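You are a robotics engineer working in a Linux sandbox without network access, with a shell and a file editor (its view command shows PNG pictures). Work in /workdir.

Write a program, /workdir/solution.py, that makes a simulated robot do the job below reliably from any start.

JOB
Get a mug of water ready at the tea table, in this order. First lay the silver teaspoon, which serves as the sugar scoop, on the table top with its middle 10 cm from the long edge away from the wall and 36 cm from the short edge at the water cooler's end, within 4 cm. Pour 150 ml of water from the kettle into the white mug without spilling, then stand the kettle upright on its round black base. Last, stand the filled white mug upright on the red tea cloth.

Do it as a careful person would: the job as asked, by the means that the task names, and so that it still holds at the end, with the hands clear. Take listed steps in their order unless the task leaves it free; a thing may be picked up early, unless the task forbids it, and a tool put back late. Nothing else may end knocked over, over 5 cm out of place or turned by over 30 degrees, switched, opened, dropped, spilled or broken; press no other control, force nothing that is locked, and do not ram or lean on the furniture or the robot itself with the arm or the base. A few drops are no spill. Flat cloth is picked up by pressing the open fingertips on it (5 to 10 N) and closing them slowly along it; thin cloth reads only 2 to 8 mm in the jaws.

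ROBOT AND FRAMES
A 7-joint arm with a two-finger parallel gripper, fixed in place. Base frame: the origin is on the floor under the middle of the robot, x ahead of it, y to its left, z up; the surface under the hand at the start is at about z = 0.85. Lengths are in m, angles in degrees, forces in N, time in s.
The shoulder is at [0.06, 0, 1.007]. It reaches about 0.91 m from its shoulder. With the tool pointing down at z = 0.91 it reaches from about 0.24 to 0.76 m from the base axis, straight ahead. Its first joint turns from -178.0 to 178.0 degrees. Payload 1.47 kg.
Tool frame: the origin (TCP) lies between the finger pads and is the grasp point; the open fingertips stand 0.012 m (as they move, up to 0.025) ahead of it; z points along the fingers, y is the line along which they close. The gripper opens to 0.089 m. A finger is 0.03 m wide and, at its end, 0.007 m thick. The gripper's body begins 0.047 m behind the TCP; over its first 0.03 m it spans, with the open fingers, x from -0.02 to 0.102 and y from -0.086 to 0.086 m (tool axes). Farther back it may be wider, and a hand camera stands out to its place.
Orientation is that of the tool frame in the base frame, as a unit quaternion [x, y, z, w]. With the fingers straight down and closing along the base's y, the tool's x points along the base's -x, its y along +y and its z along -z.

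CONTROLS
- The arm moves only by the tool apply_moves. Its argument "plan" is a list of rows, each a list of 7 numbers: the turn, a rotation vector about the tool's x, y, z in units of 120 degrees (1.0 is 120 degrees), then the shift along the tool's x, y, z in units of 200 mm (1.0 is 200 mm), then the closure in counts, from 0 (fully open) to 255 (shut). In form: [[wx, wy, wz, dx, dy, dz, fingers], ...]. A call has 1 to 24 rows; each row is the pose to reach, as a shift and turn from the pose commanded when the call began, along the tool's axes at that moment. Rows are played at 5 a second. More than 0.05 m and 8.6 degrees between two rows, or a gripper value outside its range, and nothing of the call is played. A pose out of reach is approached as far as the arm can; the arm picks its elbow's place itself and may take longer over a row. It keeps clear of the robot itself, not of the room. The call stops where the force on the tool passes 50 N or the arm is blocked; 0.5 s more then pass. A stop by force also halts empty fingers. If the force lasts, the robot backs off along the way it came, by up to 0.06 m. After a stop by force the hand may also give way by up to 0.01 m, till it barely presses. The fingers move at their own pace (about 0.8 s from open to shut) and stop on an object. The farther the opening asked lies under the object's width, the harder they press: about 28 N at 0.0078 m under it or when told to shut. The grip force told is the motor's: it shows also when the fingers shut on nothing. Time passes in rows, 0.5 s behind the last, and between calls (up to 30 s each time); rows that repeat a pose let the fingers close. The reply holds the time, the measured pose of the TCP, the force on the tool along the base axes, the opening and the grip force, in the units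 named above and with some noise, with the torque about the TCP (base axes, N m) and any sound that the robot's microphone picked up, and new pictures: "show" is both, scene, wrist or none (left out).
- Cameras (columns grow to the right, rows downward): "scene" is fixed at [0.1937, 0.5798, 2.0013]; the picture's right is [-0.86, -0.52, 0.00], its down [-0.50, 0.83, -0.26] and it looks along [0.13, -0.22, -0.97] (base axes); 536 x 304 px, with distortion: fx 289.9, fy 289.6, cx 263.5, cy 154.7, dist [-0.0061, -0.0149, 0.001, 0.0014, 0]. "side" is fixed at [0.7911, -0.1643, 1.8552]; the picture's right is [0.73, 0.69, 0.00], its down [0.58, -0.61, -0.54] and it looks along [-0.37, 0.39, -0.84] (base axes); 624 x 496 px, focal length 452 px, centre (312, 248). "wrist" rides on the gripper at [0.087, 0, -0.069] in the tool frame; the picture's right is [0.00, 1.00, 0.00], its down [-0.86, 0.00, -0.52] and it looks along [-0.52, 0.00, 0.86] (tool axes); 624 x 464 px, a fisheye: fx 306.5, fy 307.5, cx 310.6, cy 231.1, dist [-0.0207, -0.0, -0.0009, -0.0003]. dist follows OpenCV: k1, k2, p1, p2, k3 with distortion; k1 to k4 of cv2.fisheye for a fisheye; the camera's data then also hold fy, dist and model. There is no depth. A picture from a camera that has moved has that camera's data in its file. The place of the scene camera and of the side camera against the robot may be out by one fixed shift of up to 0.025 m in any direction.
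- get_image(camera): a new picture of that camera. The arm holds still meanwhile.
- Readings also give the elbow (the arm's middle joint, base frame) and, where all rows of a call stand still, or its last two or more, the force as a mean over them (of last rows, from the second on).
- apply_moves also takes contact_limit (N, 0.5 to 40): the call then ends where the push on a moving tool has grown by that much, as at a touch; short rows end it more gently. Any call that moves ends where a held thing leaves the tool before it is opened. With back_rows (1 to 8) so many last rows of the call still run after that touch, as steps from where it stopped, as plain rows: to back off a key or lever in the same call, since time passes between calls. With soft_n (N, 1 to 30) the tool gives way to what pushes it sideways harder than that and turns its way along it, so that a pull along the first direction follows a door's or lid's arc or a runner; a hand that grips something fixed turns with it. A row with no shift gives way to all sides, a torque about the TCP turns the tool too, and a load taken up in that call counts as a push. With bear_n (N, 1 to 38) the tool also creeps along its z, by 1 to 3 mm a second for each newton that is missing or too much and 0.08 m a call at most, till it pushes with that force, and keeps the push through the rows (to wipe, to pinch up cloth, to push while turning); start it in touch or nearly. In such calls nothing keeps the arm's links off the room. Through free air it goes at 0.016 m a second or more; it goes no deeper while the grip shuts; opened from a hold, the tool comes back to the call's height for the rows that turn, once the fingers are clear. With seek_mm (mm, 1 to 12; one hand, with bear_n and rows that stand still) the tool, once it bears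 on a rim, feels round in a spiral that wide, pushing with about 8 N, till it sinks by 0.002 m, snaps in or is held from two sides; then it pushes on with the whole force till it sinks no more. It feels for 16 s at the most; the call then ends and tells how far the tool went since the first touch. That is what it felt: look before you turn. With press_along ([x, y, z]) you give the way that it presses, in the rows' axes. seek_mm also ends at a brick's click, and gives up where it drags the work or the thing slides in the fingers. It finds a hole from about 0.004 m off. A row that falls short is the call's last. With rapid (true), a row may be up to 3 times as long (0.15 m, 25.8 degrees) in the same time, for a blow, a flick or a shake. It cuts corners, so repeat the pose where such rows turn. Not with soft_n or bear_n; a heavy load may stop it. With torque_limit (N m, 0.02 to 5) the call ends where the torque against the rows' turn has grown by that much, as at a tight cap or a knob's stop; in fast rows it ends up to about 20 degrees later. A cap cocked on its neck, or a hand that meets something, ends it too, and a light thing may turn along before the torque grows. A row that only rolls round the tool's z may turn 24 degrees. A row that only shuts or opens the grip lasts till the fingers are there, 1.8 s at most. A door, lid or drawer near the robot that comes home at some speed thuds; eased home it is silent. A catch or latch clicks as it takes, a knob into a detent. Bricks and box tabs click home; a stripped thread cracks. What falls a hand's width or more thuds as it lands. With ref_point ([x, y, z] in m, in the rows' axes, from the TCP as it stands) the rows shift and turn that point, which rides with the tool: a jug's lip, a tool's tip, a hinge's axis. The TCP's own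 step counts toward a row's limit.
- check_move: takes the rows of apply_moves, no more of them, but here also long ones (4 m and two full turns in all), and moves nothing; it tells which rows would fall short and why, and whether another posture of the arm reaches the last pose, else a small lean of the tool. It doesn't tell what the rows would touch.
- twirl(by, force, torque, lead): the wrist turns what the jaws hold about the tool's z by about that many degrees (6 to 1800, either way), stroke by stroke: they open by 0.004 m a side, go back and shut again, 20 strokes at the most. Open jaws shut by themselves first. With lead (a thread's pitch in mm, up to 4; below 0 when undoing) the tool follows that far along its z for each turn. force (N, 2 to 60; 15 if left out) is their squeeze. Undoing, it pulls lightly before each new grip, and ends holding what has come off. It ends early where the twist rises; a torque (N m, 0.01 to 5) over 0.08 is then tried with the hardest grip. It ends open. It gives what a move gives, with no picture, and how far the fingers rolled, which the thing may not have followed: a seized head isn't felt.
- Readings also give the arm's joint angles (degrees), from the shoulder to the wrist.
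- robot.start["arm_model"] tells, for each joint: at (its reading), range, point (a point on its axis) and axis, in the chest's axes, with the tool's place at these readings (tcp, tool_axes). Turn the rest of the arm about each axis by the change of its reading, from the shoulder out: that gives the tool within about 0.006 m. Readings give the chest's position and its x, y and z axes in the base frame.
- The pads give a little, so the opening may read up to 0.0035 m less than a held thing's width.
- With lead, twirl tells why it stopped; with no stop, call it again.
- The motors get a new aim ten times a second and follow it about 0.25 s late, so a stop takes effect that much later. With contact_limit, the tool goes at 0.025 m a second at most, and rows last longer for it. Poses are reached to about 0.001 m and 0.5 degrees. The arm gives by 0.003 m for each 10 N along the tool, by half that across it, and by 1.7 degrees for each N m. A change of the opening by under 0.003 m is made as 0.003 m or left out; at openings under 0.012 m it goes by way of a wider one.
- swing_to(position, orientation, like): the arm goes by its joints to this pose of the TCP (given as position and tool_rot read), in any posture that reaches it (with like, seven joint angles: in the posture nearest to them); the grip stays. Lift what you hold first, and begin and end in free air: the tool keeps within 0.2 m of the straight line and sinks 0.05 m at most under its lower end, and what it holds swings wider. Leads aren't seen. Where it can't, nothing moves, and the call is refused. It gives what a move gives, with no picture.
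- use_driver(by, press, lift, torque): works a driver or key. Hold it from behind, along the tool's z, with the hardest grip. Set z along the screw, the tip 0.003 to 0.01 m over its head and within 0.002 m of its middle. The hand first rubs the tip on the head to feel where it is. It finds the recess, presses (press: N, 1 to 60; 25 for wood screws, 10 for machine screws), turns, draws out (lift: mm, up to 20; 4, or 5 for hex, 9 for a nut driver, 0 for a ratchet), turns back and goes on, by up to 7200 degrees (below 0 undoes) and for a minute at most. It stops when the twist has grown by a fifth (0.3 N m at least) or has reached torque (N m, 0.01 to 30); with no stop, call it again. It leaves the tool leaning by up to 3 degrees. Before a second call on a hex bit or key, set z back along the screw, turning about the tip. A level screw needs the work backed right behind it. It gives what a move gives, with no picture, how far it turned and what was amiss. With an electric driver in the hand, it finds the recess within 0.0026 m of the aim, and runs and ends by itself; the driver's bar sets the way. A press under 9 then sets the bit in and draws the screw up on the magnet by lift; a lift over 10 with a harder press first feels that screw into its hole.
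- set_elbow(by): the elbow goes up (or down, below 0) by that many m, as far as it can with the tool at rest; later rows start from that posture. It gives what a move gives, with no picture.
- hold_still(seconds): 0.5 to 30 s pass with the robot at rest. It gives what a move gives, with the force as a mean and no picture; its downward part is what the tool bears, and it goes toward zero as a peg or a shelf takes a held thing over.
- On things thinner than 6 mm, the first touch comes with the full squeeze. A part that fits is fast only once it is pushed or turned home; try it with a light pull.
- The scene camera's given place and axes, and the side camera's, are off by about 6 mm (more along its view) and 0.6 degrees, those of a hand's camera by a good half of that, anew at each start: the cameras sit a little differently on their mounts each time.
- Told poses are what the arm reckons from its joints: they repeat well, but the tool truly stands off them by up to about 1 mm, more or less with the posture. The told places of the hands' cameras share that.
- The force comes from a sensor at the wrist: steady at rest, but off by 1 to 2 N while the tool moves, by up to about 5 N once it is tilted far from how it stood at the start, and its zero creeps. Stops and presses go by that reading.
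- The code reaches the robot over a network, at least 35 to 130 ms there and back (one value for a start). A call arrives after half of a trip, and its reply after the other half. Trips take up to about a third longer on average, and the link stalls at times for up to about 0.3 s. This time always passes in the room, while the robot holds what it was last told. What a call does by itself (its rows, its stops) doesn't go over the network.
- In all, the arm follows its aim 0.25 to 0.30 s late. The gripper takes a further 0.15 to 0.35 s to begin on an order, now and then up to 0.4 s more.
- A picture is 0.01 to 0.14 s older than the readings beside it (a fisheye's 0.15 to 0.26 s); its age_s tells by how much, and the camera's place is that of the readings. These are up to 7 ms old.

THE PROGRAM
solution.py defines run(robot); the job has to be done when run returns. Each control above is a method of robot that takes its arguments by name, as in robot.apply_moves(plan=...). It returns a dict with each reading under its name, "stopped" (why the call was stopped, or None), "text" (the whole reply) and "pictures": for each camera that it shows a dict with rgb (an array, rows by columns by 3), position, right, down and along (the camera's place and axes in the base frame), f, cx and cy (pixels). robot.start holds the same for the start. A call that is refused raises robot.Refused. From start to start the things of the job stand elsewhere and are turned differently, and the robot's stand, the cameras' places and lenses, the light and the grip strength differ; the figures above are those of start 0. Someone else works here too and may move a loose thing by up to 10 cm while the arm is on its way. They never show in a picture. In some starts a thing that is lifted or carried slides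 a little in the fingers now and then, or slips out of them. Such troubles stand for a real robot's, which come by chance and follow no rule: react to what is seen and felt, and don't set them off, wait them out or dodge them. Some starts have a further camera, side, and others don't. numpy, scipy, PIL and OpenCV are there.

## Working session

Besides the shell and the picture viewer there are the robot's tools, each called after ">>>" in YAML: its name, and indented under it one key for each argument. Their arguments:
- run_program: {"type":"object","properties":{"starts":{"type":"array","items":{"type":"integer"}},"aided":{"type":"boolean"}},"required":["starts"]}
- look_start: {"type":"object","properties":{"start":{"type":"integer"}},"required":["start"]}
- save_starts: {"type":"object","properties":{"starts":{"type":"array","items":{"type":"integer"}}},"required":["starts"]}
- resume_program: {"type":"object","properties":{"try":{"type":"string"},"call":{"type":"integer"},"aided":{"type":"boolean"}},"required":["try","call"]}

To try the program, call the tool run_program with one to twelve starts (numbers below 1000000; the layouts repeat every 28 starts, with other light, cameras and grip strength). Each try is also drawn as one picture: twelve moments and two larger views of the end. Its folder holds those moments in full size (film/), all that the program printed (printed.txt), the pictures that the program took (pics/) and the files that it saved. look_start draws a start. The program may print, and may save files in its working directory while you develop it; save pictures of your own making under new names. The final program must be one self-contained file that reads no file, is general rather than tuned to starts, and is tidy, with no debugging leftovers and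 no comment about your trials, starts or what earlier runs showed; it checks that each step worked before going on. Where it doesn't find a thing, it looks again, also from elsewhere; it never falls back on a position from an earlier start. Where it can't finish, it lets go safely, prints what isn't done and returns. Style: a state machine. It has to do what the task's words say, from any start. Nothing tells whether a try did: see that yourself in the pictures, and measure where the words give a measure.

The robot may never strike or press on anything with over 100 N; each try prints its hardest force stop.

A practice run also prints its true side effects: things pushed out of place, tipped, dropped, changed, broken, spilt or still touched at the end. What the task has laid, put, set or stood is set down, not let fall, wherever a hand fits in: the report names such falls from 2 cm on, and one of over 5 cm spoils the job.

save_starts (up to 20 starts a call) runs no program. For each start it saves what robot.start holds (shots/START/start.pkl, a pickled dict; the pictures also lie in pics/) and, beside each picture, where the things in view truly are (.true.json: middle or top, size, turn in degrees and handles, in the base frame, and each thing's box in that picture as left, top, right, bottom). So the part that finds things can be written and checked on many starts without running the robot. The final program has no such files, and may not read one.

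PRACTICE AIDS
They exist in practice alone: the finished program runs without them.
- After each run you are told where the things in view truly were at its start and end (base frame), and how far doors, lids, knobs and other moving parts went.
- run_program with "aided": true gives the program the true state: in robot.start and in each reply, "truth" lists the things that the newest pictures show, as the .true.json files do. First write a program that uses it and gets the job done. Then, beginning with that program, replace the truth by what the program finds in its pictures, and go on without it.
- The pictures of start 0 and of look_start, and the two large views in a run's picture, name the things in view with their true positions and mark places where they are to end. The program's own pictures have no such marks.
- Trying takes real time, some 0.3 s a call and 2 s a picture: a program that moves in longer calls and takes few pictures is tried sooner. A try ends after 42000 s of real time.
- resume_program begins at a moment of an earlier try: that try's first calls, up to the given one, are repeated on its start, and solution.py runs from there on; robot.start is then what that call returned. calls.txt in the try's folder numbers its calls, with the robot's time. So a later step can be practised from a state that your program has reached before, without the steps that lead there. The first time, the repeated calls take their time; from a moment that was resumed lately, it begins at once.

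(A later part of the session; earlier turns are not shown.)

```bash
cd /workdir; cat src/d_arm.py src/d_eyes.py
```

```text
# ---------------------------------------------------------------------------------------------
# The arm
# ---------------------------------------------------------------------------------------------

Pace = namedtuple("Pace", "speed spin")
BRISK, GENTLE, SLOW = Pace(0.15, 26 * DEG), Pace(0.08, 16 * DEG), Pace(0.025, 6 * DEG)
ROW_TIME, MOST_ROWS = 0.2, 24


def pose_in(reply):
    return Pose(reply["position"], Rotation.from_quat(reply["tool_rot"]).as_matrix())


class Arm:
    """Turns tool paths into the robot's rows, and keeps the newest readings."""

    def __init__(self, robot):
        self.robot, self.reply = robot, robot.start
        self.opening = self.reply["opening"]

    @property
    def pose(self):
        return pose_in(self.reply)

    @property
    def posture(self):
        return np.radians(self.reply["joint angles"])

    @property
    def width(self):
        return self.reply["opening"]

    @property
    def time(self):
        return self.reply["time"]

    def play(self, poses, **options):
        """One call with a row for each pose. Tells why it stopped, if it did."""
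        closure = int(np.clip(round(255 * (1 - self.opening / FULL_OPENING)), 0, 255))
        steps = [self.pose.inverse() @ pose for pose in poses]
        plan = [[*(turn_of(a.R) / (120 * DEG)).tolist(), *(a.p / 0.2).tolist(), closure]
                for a in steps]
        self.reply = self.robot.apply_moves(plan=plan, **options)
        miss = poses[-1].inverse() @ self.pose
        strayed = np.linalg.norm(miss.p) > 0.015 or np.linalg.norm(turn_of(miss.R)) > 5 * DEG
        return self.reply["stopped"] or ("the tool is off its way" if strayed else None)

    def travel(self, path, pace, **options):
        """Follows a path, easing in and out of each call. Tells why it stopped, if it did."""
        poses, times = [self.pose], [0.0]
        for pose in path:
            step = poses[-1].inverse() @ pose
            need = max(np.linalg.norm(step.p) / pace.speed,
                       np.linalg.norm(turn_of(step.R)) / pace.spin)
            poses.append(pose)
            times.append(times[-1] + need + 1e-4)
        calls = int(np.ceil(times[-1] / (ROW_TIME * (MOST_ROWS - 1))))
        rows = max(2, int(np.ceil(times[-1] / calls / ROW_TIME)))
        part = np.append(np.arange(1, rows + 1) / rows, 1)
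        turns = Slerp(times, Rotation.from_matrix([a.R for a in poses]))
        for call in range(calls):
            at = np.minimum((call + part ** 2 * (3 - 2 * part)) / calls, 1) * times[-1]
            places = np.array([np.interp(at, times, x) for x in zip(*(a.p for a in poses))]).T
            stop = self.play([Pose(*a) for a in zip(places, turns(at).as_matrix())], **options)
            if stop:
                return stop
        return None

    def move(self, path, pace=BRISK, **options):
        stop = self.travel(path, pace, **options)
        if stop:
            raise Setback(f"a move was cut short ({stop})")

    def feel(self, goal, force, speed=0.012):
        """Creeps toward goal. True if the push on the tool grew by force on the way."""
        rows = np.linalg.norm(goal.p - self.pose.p) / (speed * ROW_TIME)
        steps = between(self.pose, goal, max(1, int(np.ceil(rows))))
        return any(self.play(steps[i:i + MOST_ROWS], contact_limit=force)
                   for i in range(0, len(steps), MOST_ROWS))

    def set_opening(self, opening):
        if abs(opening - self.opening) > 0.001:
            self.opening = opening
            self.play([self.pose] * 6)

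    def swing(self, pose, posture):
        self.reply = self.robot.swing_to(position=pose.p.tolist(), like=(posture / DEG).tolist(),
                                         orientation=Rotation.from_matrix(pose.R).as_quat().tolist())

    def raise_elbow(self):
        if self.reply["elbow"][2] < TABLE_Z + 0.33:
            self.reply = self.robot.set_elbow(by=0.2)

    def weigh(self, seconds):
        """The downward load on the tool. Its zero creeps at rest and jumps with every move."""
        self.reply = self.robot.hold_still(seconds=seconds)
        return -self.reply["mean force"][2]

    def picture(self, camera):
        return self.robot.get_image(camera=camera)["pictures"][camera]


# ---------------------------------------------------------------------------------------------
# The water
# ---------------------------------------------------------------------------------------------

ML_PER_RAD, FLOW_LAG = 26.5 / DEG, 2.5
ONSET_SPREAD = 1.6 * DEG
MOST_PENDING, LEAD_ML, STOP_LAG = 70.0, 12.0, 0.8


def onset_tilt(weight):
    """The tilt at which a kettle of this weight begins to pour."""
    return 77.1 * DEG - (weight - 12.55) * ML_PER_N / ML_PER_RAD


class Meter:
    """Reckons the water poured, with a cloud of guesses that the weighings thin out.

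    Tilting lifts water above the lip. This pending water runs out with a lag. Two weighings with
    no move between them tell well what ran out meanwhile; across a move they tell it only roughly.
    """

    def __init__(self, tilt, onset, time, load):
        self.tilt, self.time, self.load, self.moved = tilt, time, load, False
        self.random = np.random.default_rng(0)
        gain, lag, late = self.random.standard_normal((3, 30000))
        self.gain, self.lag = ML_PER_RAD * (1 + 0.08 * gain), FLOW_LAG * np.exp(0.15 * lag)
        self.pending = self.gain * (tilt - onset - ONSET_SPREAD * late)
        self.gone, self.gone_before = np.zeros((2, len(gain)))

    def outflow(self, seconds):
        return np.maximum(self.pending, 0) * (1 - np.exp(-seconds / self.lag))

    def poured(self, ahead=0.0):
        """The water poured by now, or by so many seconds from now."""
        return np.mean(self.gone + self.outflow(ahead))

    def wait(self, time):
        out = self.outflow(time - self.time)
        self.pending, self.gone, self.time = self.pending - out, self.gone + out, time

    def tilted(self, time, tilt):
        self.wait(time)
        slips = 2 * self.random.standard_t(2, len(self.gain))
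        self.pending += self.gain * (tilt - self.tilt) + slips
        self.tilt, self.moved = tilt, True

    def weighed(self, time, load):
        self.wait(time)
        miss = self.gone - self.gone_before - (self.load - load) * ML_PER_N
        odds = (1 + (miss / (20 if self.moved else 2.2)) ** 2 / 6) ** -3.5
        keep = self.random.choice(len(odds), len(odds), p=odds / odds.sum())
        self.gain, self.lag, self.pending, self.gone = (
            part[keep] for part in (self.gain, self.lag, self.pending, self.gone))
        self.pending += 0.4 * self.random.standard_t(2, len(keep))
        self.gone_before, self.load, self.moved = self.gone, load, False

    def next_step(self, wanted):
        """How much farther to tilt now, for a gentle stream that ends at the wanted amount."""
        lacking = wanted + LEAD_ML - np.mean(self.gone + self.pending)
        safe = MOST_PENDING - np.percentile(self.pending, 95)
        worth_it = safe > min(lacking, 0.55 * MOST_PENDING) and lacking > 0.6 * LEAD_ML
        return min(lacking, safe) / ML_PER_RAD if worth_it else 0.0


# ---------------------------------------------------------------------------------------------
# The eyes
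# ---------------------------------------------------------------------------------------------

LEAST_SHARE = 0.55
MOUNT_SPREAD = np.array([0.004] * 3 + [0.4 * DEG] * 3)
SCENE_SPREAD = np.array([0.015] * 3 + [0.7 * DEG] * 3)
HELD_SPREAD = np.array([0.0015, 0.002, 0.004, 2 * DEG, 1.2 * DEG, 6 * DEG])
HAND_TOP_ROW = 405
OUTLINES = {"table": table_outline, "kettle": kettle_outline, "base": base_outline,
            "mug": mug_outline, "spoon": spoon_outline}


def finger_bodies(opening):
    """The fingers and their links as convex bodies in the tool's frame."""
    profiles = (((-0.001, -0.001), (0.009, -0.001), (0.014, -0.045), (-0.001, -0.05)),
                ((0, -0.042), (0.02, -0.04), (0.044, -0.062), (0.03, -0.085), (-0.008, -0.085)))
    return [np.array([(x, side * (opening / 2 + y), fingertip(opening) + z)
                      for x in (-0.017, 0.02) for y, z in profile])
            for profile in profiles for side in (-1, 1)]


def arm_bodies(joints, tool):
    """The arm as convex bodies, from the points of its joints."""
    ball = 0.075 * np.vstack([np.eye(3), -np.eye(3), unit(block(-1, 1, 1, -1, 1))])
    chain = [*joints[[0, 3, 4, 5]], tool @ [0, 0, -0.2], tool @ [0.03, 0, -0.05]]
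    return [np.vstack([a + ball, b + ball]) for a, b in zip(chain, chain[1:])]


class Eyes:
    """Keeps the world up to date from the cameras' pictures."""

    def __init__(self, arm, kinematics, world):
        self.arm, self.kin, self.world = arm, kinematics, world
        self.scene_mount, self.doubted = None, {}
        picture = arm.robot.start["pictures"]["wrist"]
        fingers = Guess([View(picture)], fingers_outline, arm.pose, FIXED)
        self.mount = fit_together([fingers], (24, 12, 6, 3, 2), MOUNT_SPREAD)[1]
        self.fingers = fingers._replace(views=[View(picture).remounted(self.mount)])
        self.first_view = self.hand_view(picture)

    def hand_view(self, picture):
        fingers = [self.arm.pose @ body for body in finger_bodies(self.arm.width)]
        view = View(picture).remounted(self.mount).without(*fingers)
        view.usable[HAND_TOP_ROW:] = 0
        return view

    def look(self):
        return self.hand_view(self.arm.picture("wrist"))

    def find_table(self, views):
        """Finds the table in the hand camera's views or, with none yet, roughly by the scene's."""
        others = views or [View(self.arm.picture("scene"))]
        self.world.table = find_table([self.first_view] + others).pose

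    def find_things(self, views):
        """Finds all that stands on the table. Gives the names of the things that it misses."""
        world = self.world
        places = world.table @ grid(*(TABLE_HALF - 0.025), 0.007)
        for view in views:
            pixels = view.project(places)
            view.balance(np.median(read_colours(view.rgb, pixels[view.sees(pixels)]), 0))
        found, others, unmasked = {}, [], views

        def note(sighting, bodies=()):
            nonlocal views
            if sighting.share < LEAST_SHARE:
                return None
            views = [view.without(*(sighting.pose @ body for body in bodies)) for view in views]
            return sighting.pose

        found["cloth"] = note(find_cloth(views, world.table))
        kettle = note(find_kettle(views, places[::2], [world.seat] if world.base else []), KETTLE_BODIES)
        if kettle and kettle.p[2] > TABLE_Z + BASE_SEAT / 2:
            found.update(kettle=kettle, base=world.base or Pose(kettle.at_height(TABLE_Z).p))
        else:
            found.update(kettle=kettle and kettle.at_height(TABLE_Z),
                         base=note(find_base(views, places[::2]), BASE_BODIES))
        others.append((note(find_jar(views, places[::2]), JAR_BODIES), False))
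        mugs = find_mugs(views, places)
        others += [(note(mug, MUG_BODIES), True) for mug, white in mugs if not white]
        whites = [mug for mug, white in mugs if white and mug.share >= LEAST_SHARE]
        found["mug"] = max(whites, key=lambda mug: mug.share).pose if whites else None
        found["spoon"] = found["mug"] and note(find_spoon(views, places, world.table, found["mug"]))
        others = [(pose, is_mug) for pose, is_mug in others if pose]
        world.others = others + [old for old in world.others
                                 if all(apart(old[0], pose) > 0.11 for pose, _ in others)]
        vars(world).update({name: pose for name, pose in found.items() if pose})
        if self.scene_mount is None and world.complete:
            self.calibrate(unmasked)
        return {name for name, pose in found.items() if not pose}

    def guesses(self, views, spread):
        """All things with outlines, where they are thought to be."""
        world = self.world
        hidden = [view.without(world.kettle @ KETTLE_BODIES[0]) for view in views]
        return [Guess(views if name == "kettle" else hidden, outline, getattr(world, name),
                      spread * [1, 1, 1, 1, 1, name not in ("base", "mug")])
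                for name, outline in OUTLINES.items()]

    def calibrate(self, views):
        """Finds how both cameras truly sit, from the things seen from several sides."""
        guesses = self.guesses(views, SLIDE_AND_TURN)
        sightings, correction = fit_together(guesses + [self.fingers], (8, 5, 3, 2, 2), MOUNT_SPREAD)
        self.mount = self.mount @ correction
        vars(self.world).update({name: seen.pose for name, seen in zip(OUTLINES, sightings)})
        guesses = self.guesses([View(self.arm.picture("scene"))], FIXED)[:3]
        self.scene_mount = fit_together(guesses, (14, 8, 4, 2), SCENE_SPREAD)[1]

    def sight(self, name, view, reaches):
        """A thing's sighting, near where it is thought to be."""
        spread = SLIDE_AND_TURN / 3 * [1, 1, 1, 1, 1, name not in ("base", "mug")]
        return best_fit([view], OUTLINES[name], [getattr(self.world, name)], spread, reaches)

    def bears_out(self, name, sighting, least_share):
        """Whether a thing is still at its place. A place is doubted once: then a survey decides."""
        place = getattr(self.world, name)
        if sighting.share > least_share and apart(sighting.pose, place) < 0.012:
            return True
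        doubted, self.doubted[name] = self.doubted.get(name), place
        return doubted is not None and apart(doubted, place) < 0.006

    def look_closely(self, name):
        """Betters a thing's place from a hand's length away. False if it is no longer there."""
        sighting = self.sight(name, self.look(), (14, 7, 3, 2))
        if not self.bears_out(name, sighting, 0.45):
            return False
        if sighting.share > 0.45:
            setattr(self.world, name, sighting.pose)
        return True

    def between_fingers(self, name):
        """Whether the thing is still there, now that the fingers are round it."""
        return self.bears_out(name, self.sight(name, self.look(), (20, 10, 5, 3)), 0.15)

    def seen_from_above(self, name, kettle):
        """Whether a thing is still there, as far as the scene camera sees past arm and kettle."""
        joints = self.kin.forward(self.arm.posture[None])[2][0]
        view = View(self.arm.picture("scene")).remounted(self.scene_mount).without(
            *arm_bodies(joints, self.arm.pose), *(kettle @ body for body in KETTLE_BODIES))
        place = getattr(self.world, name)
        outline = place @ OUTLINES[name](place.inverse() @ view.pose.p)[0]
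        hidden = view.sees(view.project(outline)).mean() < 0.6
        return hidden or self.bears_out(name, self.sight(name, view, (4, 2)), 0.52)

    def kettle_grip(self, taken):
        """How the kettle hangs in the hand now, given the grip with which it was taken.

        Its weight slants the handle's bar between the fingers, by as much as their opening tells.
        """
        view, tool = self.look(), self.arm.pose
        lever = np.cross(KETTLE_MIDDLE - taken.p, -UP @ tool.R @ taken.R.T)[1]
        slant = np.sign(lever * taken.R[0, 1]) * max(self.arm.width - 2 * HANDLE_R, 0) / PAD_WIDTH
        best = Sighting(None, 0)
        for swings in ((0,), (-24, -16, -8, 0, 8, 16, 24)):
            for roll, yaw in itertools.product(swings, swings):
                R = turn(np.radians([roll, 0, yaw])).T @ taken.R
                R = R @ turn(UP * (BAR @ R[:, 1] - slant))
                seen = fit(Guess([view], kettle_outline, tool @ Pose(taken.p, R).inverse(),
                                 HELD_SPREAD, Pose(taken.p), 60), (16, 8, 4, 2))
                merit = seen.share - 0.003 * np.hypot(roll, yaw)
                if merit > best.share and abs(seen.pose.R @ BAR @ tool.R[:, 1] - slant) < 5 * DEG:
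                    best = Sighting(seen.pose, merit)
            if best.share > LEAST_SHARE:
                break
        if best.share < 0.2:
            raise Setback("the kettle is not seen in the hand")
        return best.pose.inverse() @ tool
```

```bash
cd /workdir; cat src/e_job.py
```

```text
# ---------------------------------------------------------------------------------------------
# The job
# ---------------------------------------------------------------------------------------------

class State(Enum):
    SURVEY = auto()
    MAKE_ROOM = auto()
    TAKE_SPOON = auto()
    LAY_SPOON = auto()
    TAKE_KETTLE = auto()
    POUR = auto()
    SEAT_KETTLE = auto()
    TAKE_MUG = auto()
    SET_MUG = auto()
    RECOVER = auto()
    GIVE_UP = auto()
    DONE = auto()


MOST_VISITS = {State.SURVEY: 24, State.RECOVER: 14}
NEEDS = {State.TAKE_SPOON: {"spoon"}, State.TAKE_KETTLE: {"kettle", "mug"}, State.TAKE_MUG: {"mug"}}

# Rounds of three views of the table: a shift along it, a turn of the gaze and the gaze's slopes.
SURVEY_ROUNDS = ((0, 0, (80, 74)), (0.08, -25, (72, 78)), (-0.08, 25, (68, 75)))


class Job:
    """One method for each state. Each does its step, checks it and names the next state."""

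    def __init__(self, robot):
        self.arm, self.world, self.kin = Arm(robot), World(), Kinematics(robot.start)
        self.eyes = Eyes(self.arm, self.kin, self.world)
        self.planner = Planner(self.kin, self.world)
        self.visits = Counter()
        self.held = self.grip = self.first_grip = self.pouring = None
        self.aloft = False
        self.poured = self.empty_hand = self.kettle_weight = 0.0

    def run(self):
        state = State.SURVEY
        while state is not State.DONE:
            self.visits[state] += 1
            if self.visits[state] > MOST_VISITS.get(state, 7):
                state = State.GIVE_UP
            try:
                state = getattr(self, state.name.lower())()
            except (Setback, self.arm.robot.Refused) as trouble:
                print(f"{state.name}: {trouble}")
                state = State.DONE if state is State.GIVE_UP else State.RECOVER

    def to_do(self):
        """The parts of the job that are still open, in their order, with their first states."""
        world = self.world
        parts = (("the teaspoon is not laid at its place", State.TAKE_SPOON, world.spoon_laid),
                 ("the water is not poured", State.TAKE_KETTLE, self.filled),
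                 ("the kettle is not on its base", State.TAKE_KETTLE, world.kettle_seated),
                 ("the mug is not on the tea cloth", State.TAKE_MUG, world.mug_on_cloth))
        return [(words, state) for words, state, done in parts if not done]

    @property
    def filled(self):
        return self.poured > WATER_ML - 10

    @property
    def carried(self):
        return self.arm.pose @ self.grip.inverse()

    # Moves that the states share.

    def go_to(self, goal):
        """Takes the empty hand to goal. An arm that is twisted or hemmed in swings free first."""
        arm, planner = self.arm, self.planner
        way = planner.way_to(arm.pose, arm.posture, goal, arm.width)
        if way.merit < -0.05:
            untangling = planner.untangling(arm.pose, arm.posture, goal, arm.width).plan
            if untangling:
                path, posture = untangling
                arm.move(path)
                arm.swing(self.kin.tool_at(posture), posture)
                way = planner.way_to(arm.pose, arm.posture, goal, arm.width)
        if not way.plan:
            raise Setback("there is no free way")
        arm.move(way.plan)

    def look_round(self, shift, swivel, slopes):
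        """Views of the table from above its two ends and its middle."""
        table, views = self.world.table, []
        near_end = np.copysign(0.25, (table.inverse() @ self.arm.pose.p)[0])
        for x in (near_end, 0, -near_end):
            pose = self.planner.view(table @ [x + shift, -0.1, 0], (0.52, 0.48, 0.44), np.radians(slopes),
                                     table.yaw + (90 + swivel) * DEG - 1.2 * x)
            if pose:
                self.go_to(pose)
                self.arm.set_opening(FULL_OPENING)
                views.append(self.eyes.look())
        if not views:
            raise Setback("there is no place to look from")
        return views

    def take(self, name, grip):
        """Goes to a thing, makes sure that it is still there, and closes the fingers on it."""
        arm, world, how = self.arm, self.world, HANDLING[name]
        arm.set_opening(how.opening)
        self.go_to((getattr(world, name) @ grip).backed(how.approach))
        arm.raise_elbow()
        if not self.eyes.look_closely(name):
            raise Setback(f"the {name} is not where it was")
        taken = getattr(world, name) @ grip
        arm.move([taken.backed(how.approach)], GENTLE)
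        if arm.feel(taken, 4, 0.024) or not self.eyes.between_fingers(name):
            arm.move([taken.backed(how.approach)], GENTLE)
            raise Setback(f"the fingers did not get round the {name}")
        if name == "kettle":
            self.empty_hand = arm.weigh(1)
        self.held, self.grip = name, getattr(world, name).inverse() @ arm.pose
        self.first_grip = self.grip
        arm.set_opening(0)
        self.check_grip()

    def check_grip(self):
        least, most = HANDLING[self.held].widths
        if not least < self.arm.width < most:
            raise Setback(f"the {self.held} is not in the fingers")

    def carry(self, path, pace=GENTLE):
        """Moves the held thing along a path of its own poses."""
        self.arm.move([pose @ self.grip for pose in path], pace)
        self.check_grip()

    def watch_kettle(self):
        self.grip = self.eyes.kettle_grip(self.first_grip)

    def lift_kettle(self, grip):
        """Takes the kettle through its loop, raises it upright and weighs it."""
        self.take("kettle", grip)
        self.grip, self.aloft = sagged(self.grip), True
        self.carry([self.world.kettle.shifted(UP * 0.03)], SLOW)
        self.kettle_weight = self.arm.weigh(1.5) - self.empty_hand
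        if self.kettle_weight < 4:
            raise Setback("the kettle did not come up")
        self.watch_kettle()

    def bring(self, spot):
        """Carries the held thing to this spot and leaves it there."""
        start = Pose(self.carried.p, turn(UP * self.carried.yaw))
        way = self.planner.haul(self.held, start, self.grip, self.arm.posture, spot).plan
        if not way:
            raise Setback(f"there is no way to put the {self.held} down")
        self.set_down(way)

    def set_down(self, way):
        """Carries the held thing along its way, lowers it till it is borne, and lets go."""
        name, place, force = self.held, way[-1], 2.5
        self.carry(way[:-1] + [place.shifted(UP * 0.024)] * (name != "mug"),
                   BRISK if name == "spoon" else GENTLE)
        if name == "kettle":
            self.watch_kettle()
            force = 0.7 * self.kettle_weight
        self.carry([place.shifted(UP * 0.012)], SLOW)
        if not self.arm.feel(place.shifted(UP * -0.012) @ self.grip, force):
            raise Setback(f"nothing bears the {name}")
        if self.carried.p[2] > place.p[2] + 0.007:
            raise Setback(f"the {name} came down on something")
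        setattr(self.world, name, place)
        self.let_go()

    def let_go(self):
        how = HANDLING[self.held]
        self.arm.set_opening(how.opening)
        self.held, self.pouring, self.aloft = None, None, False
        self.arm.move([self.arm.pose.backed(how.approach)], GENTLE)

    def put_back(self):
        """Gets rid of what the hand holds: where it came from or, failing that, straight below."""
        arm = self.arm
        if self.aloft and arm.width > HANDLING[self.held].widths[0]:
            try:
                if self.pouring:
                    self.carry(self.pouring.path(self.carried.tilt, 0))
                    self.pouring = None
                self.bring(getattr(self.world, self.held).p)
            except Setback:
                if self.held:
                    arm.feel(arm.pose.shifted(UP * -0.2), 8 if self.held == "kettle" else 2.5, 0.02)
        if self.held:
            self.let_go()

    def meter_out(self, onset):
        """Tilts the kettle step by step, weighing it in between, till the mug has its water."""
        arm, pouring, before = self.arm, self.pouring, self.poured
        tilt, load = self.carried.tilt, arm.weigh(0.5)
        meter, wanted = Meter(tilt, onset, arm.time, load), WATER_ML - before
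        try:
            while meter.poured(STOP_LAG + 0.5) < wanted:
                step = meter.next_step(wanted)
                if step and tilt > STEEPEST_POUR:
                    raise Setback("no more water comes")
                if step:
                    path = pouring.path(tilt, tilt + step, int(np.ceil(step / (1.5 * DEG))))
                    if arm.play([pose @ self.grip for pose in path[1:]]):
                        raise Setback("the kettle is held up")
                    tilt += step
                    meter.tilted(arm.time, self.carried.tilt)
                for _ in range(2 if step else 1):
                    load = arm.weigh(0.5)
                    meter.weighed(arm.time, load)
                self.check_grip()
        finally:
            self.poured = before + meter.poured(STOP_LAG)
            self.kettle_weight -= (self.poured - before) / ML_PER_N
        arm.play([pose @ self.grip for pose in pouring.path(tilt, tilt - 12 * DEG, 4)[1:]])

    # The states.

    def survey(self):
        """Finds where everything is now, and so checks the steps that are done."""
        world, eyes = self.world, self.eyes
        if world.table is None:
            eyes.find_table([])
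        missing = None
        for viewpoints in SURVEY_ROUNDS:
            views = self.look_round(*viewpoints)
            if not world.complete:
                eyes.find_table(views)
            missed = eyes.find_things(views)
            missing = missed if missing is None else missing & missed
            if not missing:
                break
        open_parts = self.to_do()
        if not open_parts:
            print(f"Done, with about {self.poured:.0f} ml of water in the mug.")
            return State.DONE
        state = open_parts[0][1]
        if not world.complete or missing & NEEDS[state]:
            raise Setback(f"not found: {', '.join(sorted(missing))}")
        return state

    def cramped(self, choice):
        return choice.room < LEAST_ROOM and (not choice.plan or self.visits[State.MAKE_ROOM] < 2)

    def make_room(self):
        """Shifts the kettle, when it is in the spoon's way or its handle is out of reach."""
        shift = self.planner.kettle_shift().plan
        if not shift:
            raise Setback("there is no room to work")
        grip, way = shift
        if grip in LOOP_GRIPS:
            self.lift_kettle(grip)
            self.set_down(way)
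        else:
            self.take("kettle", grip)
            self.carry(way, SLOW)
            self.world.kettle = way[-1]
            self.let_go()
        return State.SURVEY

    def take_spoon(self):
        choice = self.planner.spoon_grip()
        if self.cramped(choice):
            return State.MAKE_ROOM
        self.take("spoon", choice.plan)
        return State.LAY_SPOON

    def lay_spoon(self):
        self.aloft = True
        self.bring(self.world.spoon_goal)
        return State.SURVEY

    def take_kettle(self):
        choice = self.planner.kettle_grip(not self.filled)
        if self.cramped(choice):
            return State.MAKE_ROOM
        self.lift_kettle(choice.plan)
        return State.SEAT_KETTLE if self.filled else State.POUR

    def pour(self):
        plan = self.planner.pour(self.world.kettle, self.grip, self.arm.posture).plan
        if not plan:
            raise Setback("there is no room to pour")
        pouring, way = plan
        self.carry(way)
        self.arm.raise_elbow()
        self.pouring, onset = pouring, onset_tilt(self.kettle_weight)
        dry = onset - 5.5 * DEG
        for first, last in ((0, 50 * DEG), (50 * DEG, dry)):
            self.watch_kettle()
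            if not self.eyes.seen_from_above("mug", self.carried):
                raise Setback("the mug is not where it was")
            self.carry(pouring.path(first, last))
        self.watch_kettle()
        self.meter_out(onset)
        self.carry(pouring.path(self.carried.tilt, 0))
        self.pouring = None
        self.watch_kettle()
        return State.SEAT_KETTLE if self.filled else State.RECOVER

    def seat_kettle(self):
        if not self.eyes.seen_from_above("base", self.carried):
            raise Setback("the base is not where it was")
        self.arm.raise_elbow()
        self.bring(self.world.seat)
        return State.SURVEY

    def take_mug(self):
        choice = self.planner.mug_grip()
        if not choice.plan:
            raise Setback("there is no room to take the mug")
        self.take("mug", choice.plan)
        return State.SET_MUG

    def set_mug(self):
        self.aloft = True
        self.bring(self.world.cloth.p)
        return State.SURVEY

    def recover(self):
        self.put_back()
        return State.SURVEY

    def give_up(self):
        for words, _ in self.to_do():
            print(f"Not done: {words}.")
        self.put_back()
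        return State.DONE


def run(robot):
    Job(robot).run()
```

```bash
cd /workdir; cat dev/spy.py dev/diag.py dev/weighmug.py dev/vary.py dev/dry.py dev/vs.py dev/ds.py dev/tp.py
```

```text
# ===================================== DEV ONLY =====================================
import pickle, time as _time
def _tr(reply):
    T={}
    for t in reply.get('truth',[]) or []:
        n=t['name']
        while n in T: n+='+'
        T[n]=t
    return T
def _kpose(T):
    k=T['kettle']; l=T['kettle lid']
    y=-unit(l['axis']); d=np.array(l['centre'])-np.array(k['centre']); d-=y*(d@y)
    loc=axes([-0.0276,0,0.101],[0,1,0]); R=axes(d,y)@loc.T
    if (np.array(l['pivot'])-l['centre'])@R[:,0]<0: R=axes(d,-y)@loc.T
    return Pose(np.array(l['centre'])-R@[0,0,0.199],R)
class Spy:
    def __init__(s,robot):
        s._r=robot; s.start=robot.start; s.Refused=robot.Refused; s.log=[]; s.T=_tr(robot.start); s.n=0; s.tag=''; s.last=robot.start
        s._keep('start',{},robot.start)
    def _keep(s,name,kw,r):
        e={k:v for k,v in r.items() if k not in('pictures','text')}
        e['pictures']={c:{k:v for k,v in p.items() if k!='rgb'} for c,p in (r.get('pictures') or {}).items()}
        e.update(call=name,n=s.n,tag=s.tag,kw={k:v for k,v in kw.items() if k!='plan'}); e['text']=r.get('text','')[:700]; s.log.append(e)
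        if 'position' in r: s.last=r
        T=_tr(r)
        for k,t in T.items():
            if k in s.T and 'centre' in t and not k.endswith('+') and k!='kettle lid':
                d=np.array(t['centre'])-s.T[k]['centre']; held=JOB and JOB.held
                if np.linalg.norm(d)>0.004 and not (held and held in k and k!='kettle base'):
                    print('   [moved]',s.n,s.tag,k,np.round(d,3),'yaw',s.T[k].get('yaw'),t.get('yaw'),'tilt',t.get('tilt'),'tcp dist %.2f'%np.linalg.norm(np.array(s.last['position'])-t['centre']))
        s.T.update(T)
        for line in r.get('text','').split('\n'):
            if any(w in line for w in('sound','heard','thud','click','short','reach')): print('   [text]',s.n,line[:150])
        if r.get('stopped') and not kw.get('contact_limit'): print('   [stop]',s.n,r['stopped'])
    def __getattr__(s,name):
        def f(**kw):
            t0=_time.time(); r=getattr(s._r,name)(**kw); s.n+=1; s._keep(name,kw,r); s.log[-1]['wall']=_time.time()-t0
            if _time.time()-T0>WALL_LIMIT: raise SystemExit('watchdog')
            return r
        return f
JOB=None; T0=_time.time(); WALL_LIMIT=7000
def _wrap_states():
    for st in State:
        n=st.name.lower()
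        if hasattr(Job,n):
            def g(self,_f=getattr(Job,n),_n=n):
                self.arm.robot.tag=_n; print('>>',_n,'call',self.arm.robot.n,'t',self.arm.reply['time']); return _f(self)
            setattr(Job,n,g)
_wrap_states()
def run(robot):
    global JOB
    spy=Spy(robot); t0=_time.process_time()
    import threading,os,sys
    def _kill():
        pickle.dump(spy.log,open('log.pkl','wb')); print('hard watchdog',flush=True); os._exit(1)
    tm=threading.Timer(WALL_LIMIT+300,_kill); tm.daemon=True; tm.start()
    try:
        JOB=Job(spy)
        if 'dev_main' in globals(): dev_main(JOB)
        else: JOB.run()
    finally:
        pickle.dump(spy.log,open('log.pkl','wb')); print('calls',spy.n,'sim',spy.last['time'],'cpu %.0f'%(_time.process_time()-t0),'wall %.0f'%(_time.time()-T0))

WALL_LIMIT=7000
def _true(n):
    T=JOB.arm.robot.T
    def mk(o,off,z=None):
        y=o.get('yaw',0)*DEG; c=np.array(o['centre'])-off*heading(y); return Pose.upright(c[0],c[1],y,o['foot_top_z'][0] if z is None else z)
    try:
        if n=='kettle': return _kpose(T) if (JOB.aloft and JOB.held=='kettle') else mk(T['kettle'],0.0276)
        return {'mug':lambda:mk(T['mug'],0.019),'base':lambda:mk(T['kettle base'],0),'cloth':lambda:mk(T['tea cloth'],0),'spoon':lambda:mk(T['teaspoon'],0)}[n]()
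    except KeyError: return None
def _err(p,n):
    t=_true(n)
    return '?' if t is None or p is None else '%.0f,%.0f/%.0f'%(*((p.p-t.p)[:2]*1000),wrap(p.yaw-t.yaw)/DEG*(n in('kettle','spoon','mug')))
def _tagged(cls,name,tag,after=None):
    f=getattr(cls,name)
    def g(self,*a,**k):
        rb=JOB.arm.robot if JOB else None
        if rb is None: return f(self,*a,**k)
        old=rb.tag; rb.tag=old+':'+tag+(' '+a[0] if a and isinstance(a[0],str) else '')
        try: r=f(self,*a,**k)
        finally: rb.tag=old
        if after: after(self,r,*a)
        return r
    setattr(cls,name,g)
_tagged(Job,'look_round','survey')
_tagged(Eyes,'find_things','survey',lambda s,r,v:print('   found',*['%s %s'%(n,_err(getattr(s.world,n),n)) for n in('spoon','mug','kettle','base','cloth')],'others',len(s.world.others),'MISSING %s'%r if r else ''))
_tagged(Eyes,'look_closely','close'); _tagged(Eyes,'between_fingers','between'); _tagged(Eyes,'seen_from_above','above')
_tagged(Eyes,'sight','',lambda s,r,n,v,re:print('   sight',s.arm.robot.tag.split(':')[1],'q%.2f'%r.share,'shift %.0f'%(1000*apart(r.pose,getattr(s.world,n))),'err',_err(r.pose,n)))
def _held(s,g,taken):
    t=_true('kettle'); d='' if t is None else t.inverse()@s.arm.pose@g.inverse()
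    print('   in hand',np.round(turn_of(taken.R@g.R.T)/DEG),'' if t is None else 'err lip %s foot %s'%(np.round((d@LIP-LIP)*1000),np.round(d.p*1000)))
_tagged(Eyes,'kettle_grip','held',_held)
_tagged(Arm,'swing','swing',lambda s,r,p,q:print('   swing off',np.round((s.posture-q)/DEG)))
def _feel(s,r,goal,force,*a):
    if JOB.held: print('   touch',JOB.held,r,'z %.1f'%(1000*(JOB.carried.p[2]-(goal@JOB.grip.inverse()).p[2]-.012)))
_tagged(Arm,'feel','feel',_feel)
def _go(s,r,*a):
    T=s.arm.robot.T
    if 'kettle base' in T and 'kettle' in T and 'seat' in s.arm.robot.tag: print('   seated',np.round((_true('kettle').p-_true('base').p)*1000),'tilt',T['kettle'].get('tilt'))
_tagged(Job,'let_go','go',_go)
_tagged(Job,'meter_out','meter',lambda s,r,o:print('   poured %.0f onset %.1f'%(s.poured,o/DEG)))
_tagged(Job,'lift_kettle','lift',lambda s,r,g:print('   weight %.2f slope %.0f'%(s.kettle_weight,-np.arcsin(g.R[2,2])/DEG)))
METER=[]
def _mw(s,r,t,load):
    k=_true('kettle'); METER.append((t,s.tilt,load,k.tilt if k else 0))
    print('   m t%.2f tilt %.2f true %.1f load %.3f gone %.0f pend %.0f'%(t,s.tilt/DEG,k.tilt/DEG if k else 0,load,s.poured(),s.pending.mean()))
_tagged(Meter,'weighed','m',_mw)

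_sm=Job.set_mug
def _set_mug(self):
    arm=self.arm; down=self.carried; W=[]
    def w():
        return arm.weigh(0.5)
    if self.visits[State.SET_MUG]==1:
        home=arm.pose
        def jig(p,n):
            out=[]
            for i in range(n): arm.play([p.shifted(UP*0.001*(i%2))]); out.append(w())
            return out
        arm.set_opening(FULL_OPENING); a=jig(home,6); arm.set_opening(0); home=arm.pose
        arm.move([home.shifted(UP*0.012)],SLOW); b=jig(home.shifted(UP*0.012),9)
        arm.feel(home.shifted(UP*-0.006),2.5); arm.set_opening(FULL_OPENING); c=jig(arm.pose,4); arm.set_opening(0)
        print('   MUG weight %.2f  (sd %.2f, drift %.2f)'%(np.mean(b)-np.mean(a+c),np.std(b),np.mean(c)-np.mean(a)))
    return _sm(self)
Job.set_mug=_set_mug

_run=run
def run(robot):
    global MOST_PENDING,LEAD_ML
    MOST_PENDING=(75,120)[int(abs(robot.start['pictures']['scene']['position'][0])*1e4)%2]; LEAD_ML=8; print('MOST_PENDING',MOST_PENDING)
    _run(robot)

def _dry_pour(self):
    arm=self.arm; self.arm.robot.tag='pour'; print('>> dry pour',arm.robot.n,'weight',self.kettle_weight)
    choice=self.planner.pour(self.world.kettle,self.grip,arm.posture)
    if choice.plan is None: raise Setback('no room to pour')
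    pouring,way=choice.plan; print('   room %.3f yaw %.0f carry %.2f'%(choice.room,pouring.yaw/DEG+45,pouring.carry))
    self.carry(way); self.eyes.look_at_mug(); self.grip=self.eyes.kettle_grip(self.grip)
    if int(abs(arm.robot.start['position'][0])*1e4)%3==0:
        arm.robot.tag='noise'; home=arm.aim
        print('   s05',[round(arm.weigh(0.5),2) for i in range(7)])
        print('   m05',[(arm.play([home.shifted(UP*0.002*(i%2))]),round(arm.weigh(0.5),2))[1] for i in range(5)])
        print('   m15',[(arm.play([home.shifted(UP*0.002*(i%2))]),round(arm.weigh(1.5),2))[1] for i in range(4)])
        arm.robot.tag='pour'
    w0=arm.weigh(1.5)
    self.pouring=pouring; self.carry(pouring.path(0,50*DEG)); print('   tilt bias',round(arm.weigh(1.5)-w0,2)); self.grip=self.eyes.kettle_grip(self.grip)
    self.carry(pouring.path(50*DEG,0)); self.pouring=None; self.grip=self.eyes.kettle_grip(self.grip); self.poured=150
    self.kettle_weight+=1.47
    return State.SEAT_KETTLE
Job.pour=_dry_pour
from ds import *
from common import save,load
import sys,time
from scipy.optimize import least_squares
def src(*fs): return ''.join(open(f).read() for f in fs)
exec(src('/workdir/src/a_head.py','/workdir/src/w_world.py',*sorted(glob.glob('/workdir/src/b_*.py')),'/workdir/src/c_plan.py','/workdir/src/d_arm.py','/workdir/src/d_eyes.py'))
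SIFT={s:Pose(x[:3],turn(x[3:])) for s,x in pickle.load(open('/workdir/dev/mounts.pkl','rb')).items()}
def pose_in(r): return Pose(r['position'],Rotation.from_quat(r['tool_rot']).as_matrix())
_s=open('/workdir/dev/spy.py').read(); exec(_s[_s.index('def _tr'):_s.index('class Spy')])
def draw(view,items,sc=2,gamma=0.7):
    im=cv2.resize((255*np.clip(view.rgb/255,0,1)**gamma*(0.55+0.45*view.usable[...,None])).astype(np.uint8),None,fx=sc,fy=sc,interpolation=cv2.INTER_CUBIC)
    for P,col in items:
        for u in view.project(P): cv2.circle(im,tuple(np.round(((u+0.5)*sc-0.5)*16).astype(int).tolist()),14,col,-1,cv2.LINE_AA,4)
    return im
def tile(ims,cols,f='sheet.png'):
    H=max(i.shape[0] for i in ims);W=max(i.shape[1] for i in ims); M=np.zeros((H*((len(ims)+cols-1)//cols),W*cols,3),np.uint8)
    for k,i in enumerate(ims): M[k//cols*H:k//cols*H+i.shape[0],k%cols*W:k%cols*W+i.shape[1]]=i
    save(f,M)
_M={}
def mount(s):
    if s not in _M:
        d=[x for x in sorted(glob.glob(f'/workdir/data/*_start{s}')) if os.path.exists(x+'/pics/000_wrist.png')][0]
        e=[e for e in pictures(d) if e['cam']=='wrist'][0]; _M[s]=fit_together([Guess([View(pic(e))],fingers_outline,pose_in(e['last']),FIXED)],(24,12,6,3,2),[0.004]*3+[0.006]*3)[1]
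    return _M[s]
def mk(o,off,z=None):
    y=o.get('yaw',0)*DEG; c=np.array(o['centre'])-off*heading(y); return Pose.upright(c[0],c[1],y,o['foot_top_z'][0] if z is None else z)
def truth(T,n):
    if n=='kettle': return _kpose(T) if 'kettle lid' in T and T['kettle'].get('tilt',0)>1 or 'kettle lid' in T and T['kettle']['centre'][2]>0.97 else mk(T['kettle'],0.0276)
    if n=='mug': return mk(T['mug'],0.019,TABLE_Z)
    if n=='base': return mk(T['kettle base'],0,TABLE_Z)
    if n=='cloth': return mk(T['tea cloth'],0,TABLE_Z)
    if n=='spoon': return mk(T['teaspoon'],0,0.941 if T['teaspoon']['centre'][2]>0.9 else TABLE_Z)
    if n=='table': t=T['tea table top']; return Pose.upright(*t['top'][:2],t['yaw']*DEG)
def rect(v,pose,ax,x0,x1,y0,y1,res,off=(0,0,0),grid=0.01,gamma=0.6):
    xs=np.arange(x0,x1,res); ys=np.arange(y1,y0,-res); I=np.eye(3)
    P=pose@(np.array(off)+xs[None,:,None]*I[ax[0]]+ys[:,None,None]*I[ax[1]])
    uv=v.project(P).astype(np.float32); im=cv2.remap(v.rgb,uv[...,0],uv[...,1],cv2.INTER_CUBIC); im=(255*np.clip(im/255.,0,1)**gamma).astype(np.uint8)
    for x in np.arange(np.ceil(x0/grid),x1/grid):
        for y in np.arange(np.ceil(y0/grid),y1/grid):
            c=(int(round((x*grid-x0)/res)),int(round((y1-y*grid)/res))); big=x%5==0 and y%5==0
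            cv2.circle(im,c,2 if big else 1,(255,0,0) if big else (0,255,255),-1)
            if big: cv2.putText(im,'%d,%d'%(round(x*grid*1000),round(y*grid*1000)),(c[0]+3,c[1]-3),0,0.35,(255,255,0),1)
    return im
def hand_bodies(tool,opening):
    half,tip=opening/2,0.025-0.013*(opening/FULL_OPENING)**2
    out=[]
    for sd in(-1,1):
        out.append([(x,sd*(half+y),tip+z) for x in(-0.017,0.018) for y,z in((-0.001,-0.001),(0.009,-0.001),(0.014,-0.045),(-0.001,-0.05))])
        out.append([(x,sd*(half+y),tip+z) for x in(-0.017,0.022) for y,z in((0.0,-0.042),(0.02,-0.04),(0.044,-0.062),(0.03,-0.085),(-0.008,-0.085))])
    return [tool@np.array(b) for b in out]
def wview(e,s):
    v=View(pic(e)).remounted(mount(s)); v.usable[405:]=0; return v.without(*hand_bodies(pose_in(e['last']),e['last']['opening']))

def balance(v,table):
    px=v.project(table@grid(0.44,0.2,0.02)); px=px[v.sees(px)]
    v.balance(np.median([read(v.rgb[...,i],px) for i in range(3)],1)); return v

class Replay:
    """A stand-in arm that serves recorded pictures."""
    def __init__(s,d):
        s.P=pictures(d); e=[e for e in s.P if e['cam']=='wrist'][0]; s.e=e; s.robot=s
        s.start=dict(e['last'],pictures={'wrist':pic(e)}); s.scene=s.P[0]
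    pose=property(lambda s:pose_in(s.e['last'])); width=property(lambda s:s.e['last']['opening']); posture=property(lambda s:np.radians(s.e['last']['joint angles']))
    def picture(s,cam): return pic(s.e if cam=='wrist' else s.scene)
    def groups(s):
        out=[];g=[]
        for e in s.P:
            if e['tag'].startswith('survey'):
                if e['cam']=='wrist': g.append(e)
                elif g: out.append((g,e)); g=[]
        return out
    def views(s,eyes,g):
        V=[]
        for e in g: s.e=e; V.append(eyes.look())
        return V
def err(p,t): return '%s %.1f'%(np.round((p.p-t.p)*1000).astype(int),wrap(p.yaw-t.yaw)/DEG)
import pickle,json,glob,os,numpy as np,cv2
def pictures(d):
    """All pictures of a run with tag, truth, last reading."""
    L=pickle.load(open(d+'/log.pkl','rb')); out=[]; T={}
    files={c:sorted(glob.glob(d+'/pics/*_%s.png'%c)) for c in('wrist','scene','side')}
    meta={c:[json.load(open(f[:-4]+'.json')) for f in files[c]] for c in files}; idx={c:0 for c in files}
    for e in L:
        if 'position' in e: last=e
        N={}
        for t in e.get('truth') or []:
            n=t['name']
            while n in N: n+='+'
            N[n]=t
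        T={**T,**N}
        for c,p in e['pictures'].items():
            i=idx[c]
            while i<len(files[c]) and (np.abs(np.array(meta[c][i]['position'])-p['position']).max()>3e-4 or abs(meta[c][i].get('age_s',0)-p.get('age_s',0))>2e-3): i+=1
            if i>=len(files[c]): continue
            idx[c]=i+1
            out.append(dict(cam=c,tag=e['tag'],n=e['n'],file=files[c][i],pic=dict(p),T=T,last=last))
    return out
def pic(e):
    p=dict(e['pic']); p['rgb']=cv2.imread(e['file'])[...,::-1].copy(); return p
if __name__=='__main__':
    import sys
    for e in pictures(sys.argv[1]): print(e['n'],e['cam'],e['tag'],e['file'][-14:])
from common import *
import time,sys
exec(''.join(open('/workdir/src/'+f).read() for f in ['a_head.py','w_world.py','c_plan.py']))
def tworld(T,seed=0):
    w=World(); t=T['tea table top']; w.table=Pose.upright(*t['top'][:2],t['yaw']*DEG)
    def mk(n,off,z=TABLE_Z):
        o=T[n]; y=o.get('yaw',0)*DEG; c=np.array(o['centre'])-off*heading(y); return Pose.upright(c[0],c[1],y,z)
    w.kettle=mk('kettle',0.0276); w.mug=mk('mug',0.019); w.base=mk('kettle base',0); w.cloth=mk('tea cloth',0); w.spoon=mk('teaspoon',0,0.942)
    r=np.random.default_rng(seed)
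    for i in range(50):
        u,v=r.uniform(-.045,.032),r.uniform(.10,.185)
        w.others=[(w.table@Pose.upright(u,v,-90*DEG,0),True),(w.table@Pose.upright(u+.124,v-.027,20*DEG,0),True),(w.table@Pose.upright(0.35,0.12,0,0),False)]
        if Obstacles(w,('kettle','table','base')).clearance(w.kettle@KETTLE_SHELL[:,:3],KETTLE_SHELL[:,3])>.01 or i>40: break
    return w
def info(w,P,kg):
    po=P.pour(w.kettle,kg.plan,kg.posture); se=P.haul('kettle',po.plan[1][-1],sagged(kg.plan),po.posture,w.seat)
    return ' z%s pour %.3f %.0f h%.2f'%(np.round(kg.plan.R[1:,2],2),po.room,wrap(po.plan[0].yaw-w.table.yaw)/DEG,po.plan[0].carry)+(' seat %.3f %.0f h%.2f'%(se.room,wrap(se.plan[-1].yaw-w.table.yaw)/DEG,se.plan[-2].p[2]-TABLE_Z) if se.plan else ' noseat')
if __name__=='__main__':
  for s in [int(x) for x in sys.argv[1:]] or range(28):
    d,T=load(s); w=tworld(T,s); P=Planner(Kinematics(d),w); t0=time.time(); k=w.table.inverse()@w.kettle; out=str(s)
    def shift():
        sh=P.kettle_shift(); e=sh.plan[1][-1]; r=' SHIFT %.3f %s %.0f loop %s %.0fs'%(sh.room,np.round(w.table.R.T@(e.p-w.kettle.p),2),wrap(e.yaw-w.table.yaw)/DEG,sh.plan[0] in LOOP_GRIPS,time.time()-t0); w.kettle=e; return r
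    sg=P.spoon_grip()
    if sg.room<LEAST_ROOM: out+=shift(); sg=P.spoon_grip()
    pl=P.haul('spoon',w.spoon,sg.plan,sg.posture,w.spoon_goal).plan[-1]
    out+=' sp %.3f %s off %.0f spin %.0f'%(sg.room,sg.plan.R[0,[0,2]].round(1),1000*np.linalg.norm(pl.p-w.spoon_goal),wrap(pl.yaw-w.spoon.yaw)/DEG); w.spoon=pl
    kg=P.kettle_grip(True)
    if kg.room<LEAST_ROOM: out+=shift(); kg=P.kettle_grip(True)
    out+=' | ke %.3f'%kg.room+info(w,P,kg); w.kettle=Pose(w.seat,w.kettle.R); mg=P.mug_grip()
    out+=' | mug %.3f %.0f q7 %.0f %.0fs'%(mg.room,mg.plan.yaw/DEG,mg.posture[6]/DEG,time.time()-t0)
    print(out,flush=True)
```

```bash
cd /workdir/data; grep -v '^   m t' 018_start96/printed.txt | cut -c1-190 | head -90; ls 018_start96 018_start96/film
```

```text
MOST_PENDING 120
>> survey call 0 t 0.0
   found spoon 1,3/1 mug -1,-1/0 kettle 1,1/-0 base -1,1/0 cloth ? others 3 
>> take_spoon call 9 t 13.7
   sight close spoon q0.96 shift 1 err 1,2/1
   sight between spoon q0.83 shift 4 err -1,-2/-0
>> lay_spoon call 16 t 30.1
   touch spoon True z -0.2
>> survey call 21 t 41.5
   found spoon 0,2/-1 mug -1,-0/0 kettle 2,1/-1 base -1,1/0 cloth ? others 3 
>> take_kettle call 28 t 52.4
   swing off [ 2. -0. -1.  0. -1. -0.  0.]
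   sight lift q0.72 shift 4 err 2,-2/-2
   sight lift q0.76 shift 1 err 2,-2/-0
   in hand [ -0. -11.   0.] err lip [0. 3. 3.] foot [-3. -3.  2.]
   weight 13.28 slope 7
>> pour call 41 t 79.3
   in hand [ -1. -14.   0.] err lip [-0.  2. -0.] foot [-0. -6. -0.]
   sight above mug q0.83 shift 0 err -1,-1/0
   in hand [1. 0. 5.] err lip [0. 1. 2.] foot [ -1. -11.   2.]
   sight above mug q0.79 shift 1 err -1,-1/0
   in hand [2. 0. 5.] err lip [-0. -0.  1.] foot [ -3. -10.   0.]
   poured 152 onset 74.3
   in hand [ 7. -6.  3.] err lip [1. 0. 0.] foot [ 1. 12.  1.]
>> seat_kettle call 63 t 115.6
   sight above base q0.85 shift 1 err -1,2/0
SEAT_KETTLE: there is no way to put the kettle down
>> recover call 64 t 115.6
   touch kettle True z 79.8
   [moved] 68 recover:go kettle [-0.006 -0.089 -0.019] yaw -151.0 -127.0 tilt 39 tcp dist 0.09
   [moved] 68 recover:go kettle switch [-0.051 -0.158  0.01 ] yaw None None tilt None tcp dist 0.16
>> survey call 68 t 129.5
   [moved] 69 survey:survey kettle [ 0.07  -0.009  0.22 ] yaw -127.0 -147.0 tilt 46 tcp dist 0.09
   [moved] 69 survey:survey kettle switch [0.073 0.027 0.227] yaw None None tilt None tcp dist 0.15
   [moved] 70 survey:survey kettle [ 0.198  0.182 -0.22 ] yaw -147.0 144.0 tilt 96 tcp dist 0.37
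   [moved] 70 survey:survey mug [-0.007  0.009  0.   ] yaw -135.0 -147.0 tilt 0 tcp dist 0.40
   [moved] 70 survey:survey kettle switch [ 0.209  0.112 -0.246] yaw None None tilt None tcp dist 0.41
   [text] 70 heard: thud, click, click, click
   found spoon 1,2/-1 mug -1,-0/2 kettle -128,312/79 base -0,2/0 cloth ? others 3 MISSING {'kettle'}
   swing off [-2.  0.  2. -0.  1.  0. -0.]
calls 81 sim 155.4 cpu 16 wall 7026
watchdog
018_start96:
calls.txt
film
film.png
log.pkl
pics
printed.txt
solution.py

018_start96/film:
00_0s.png
01_9s.png
02_22s.png
03_34s.png
04_50s.png
05_66s.png
06_84s.png
07_93s.png
08_110s.png
09_123s.png
10_144s.png
11_155s.png
```

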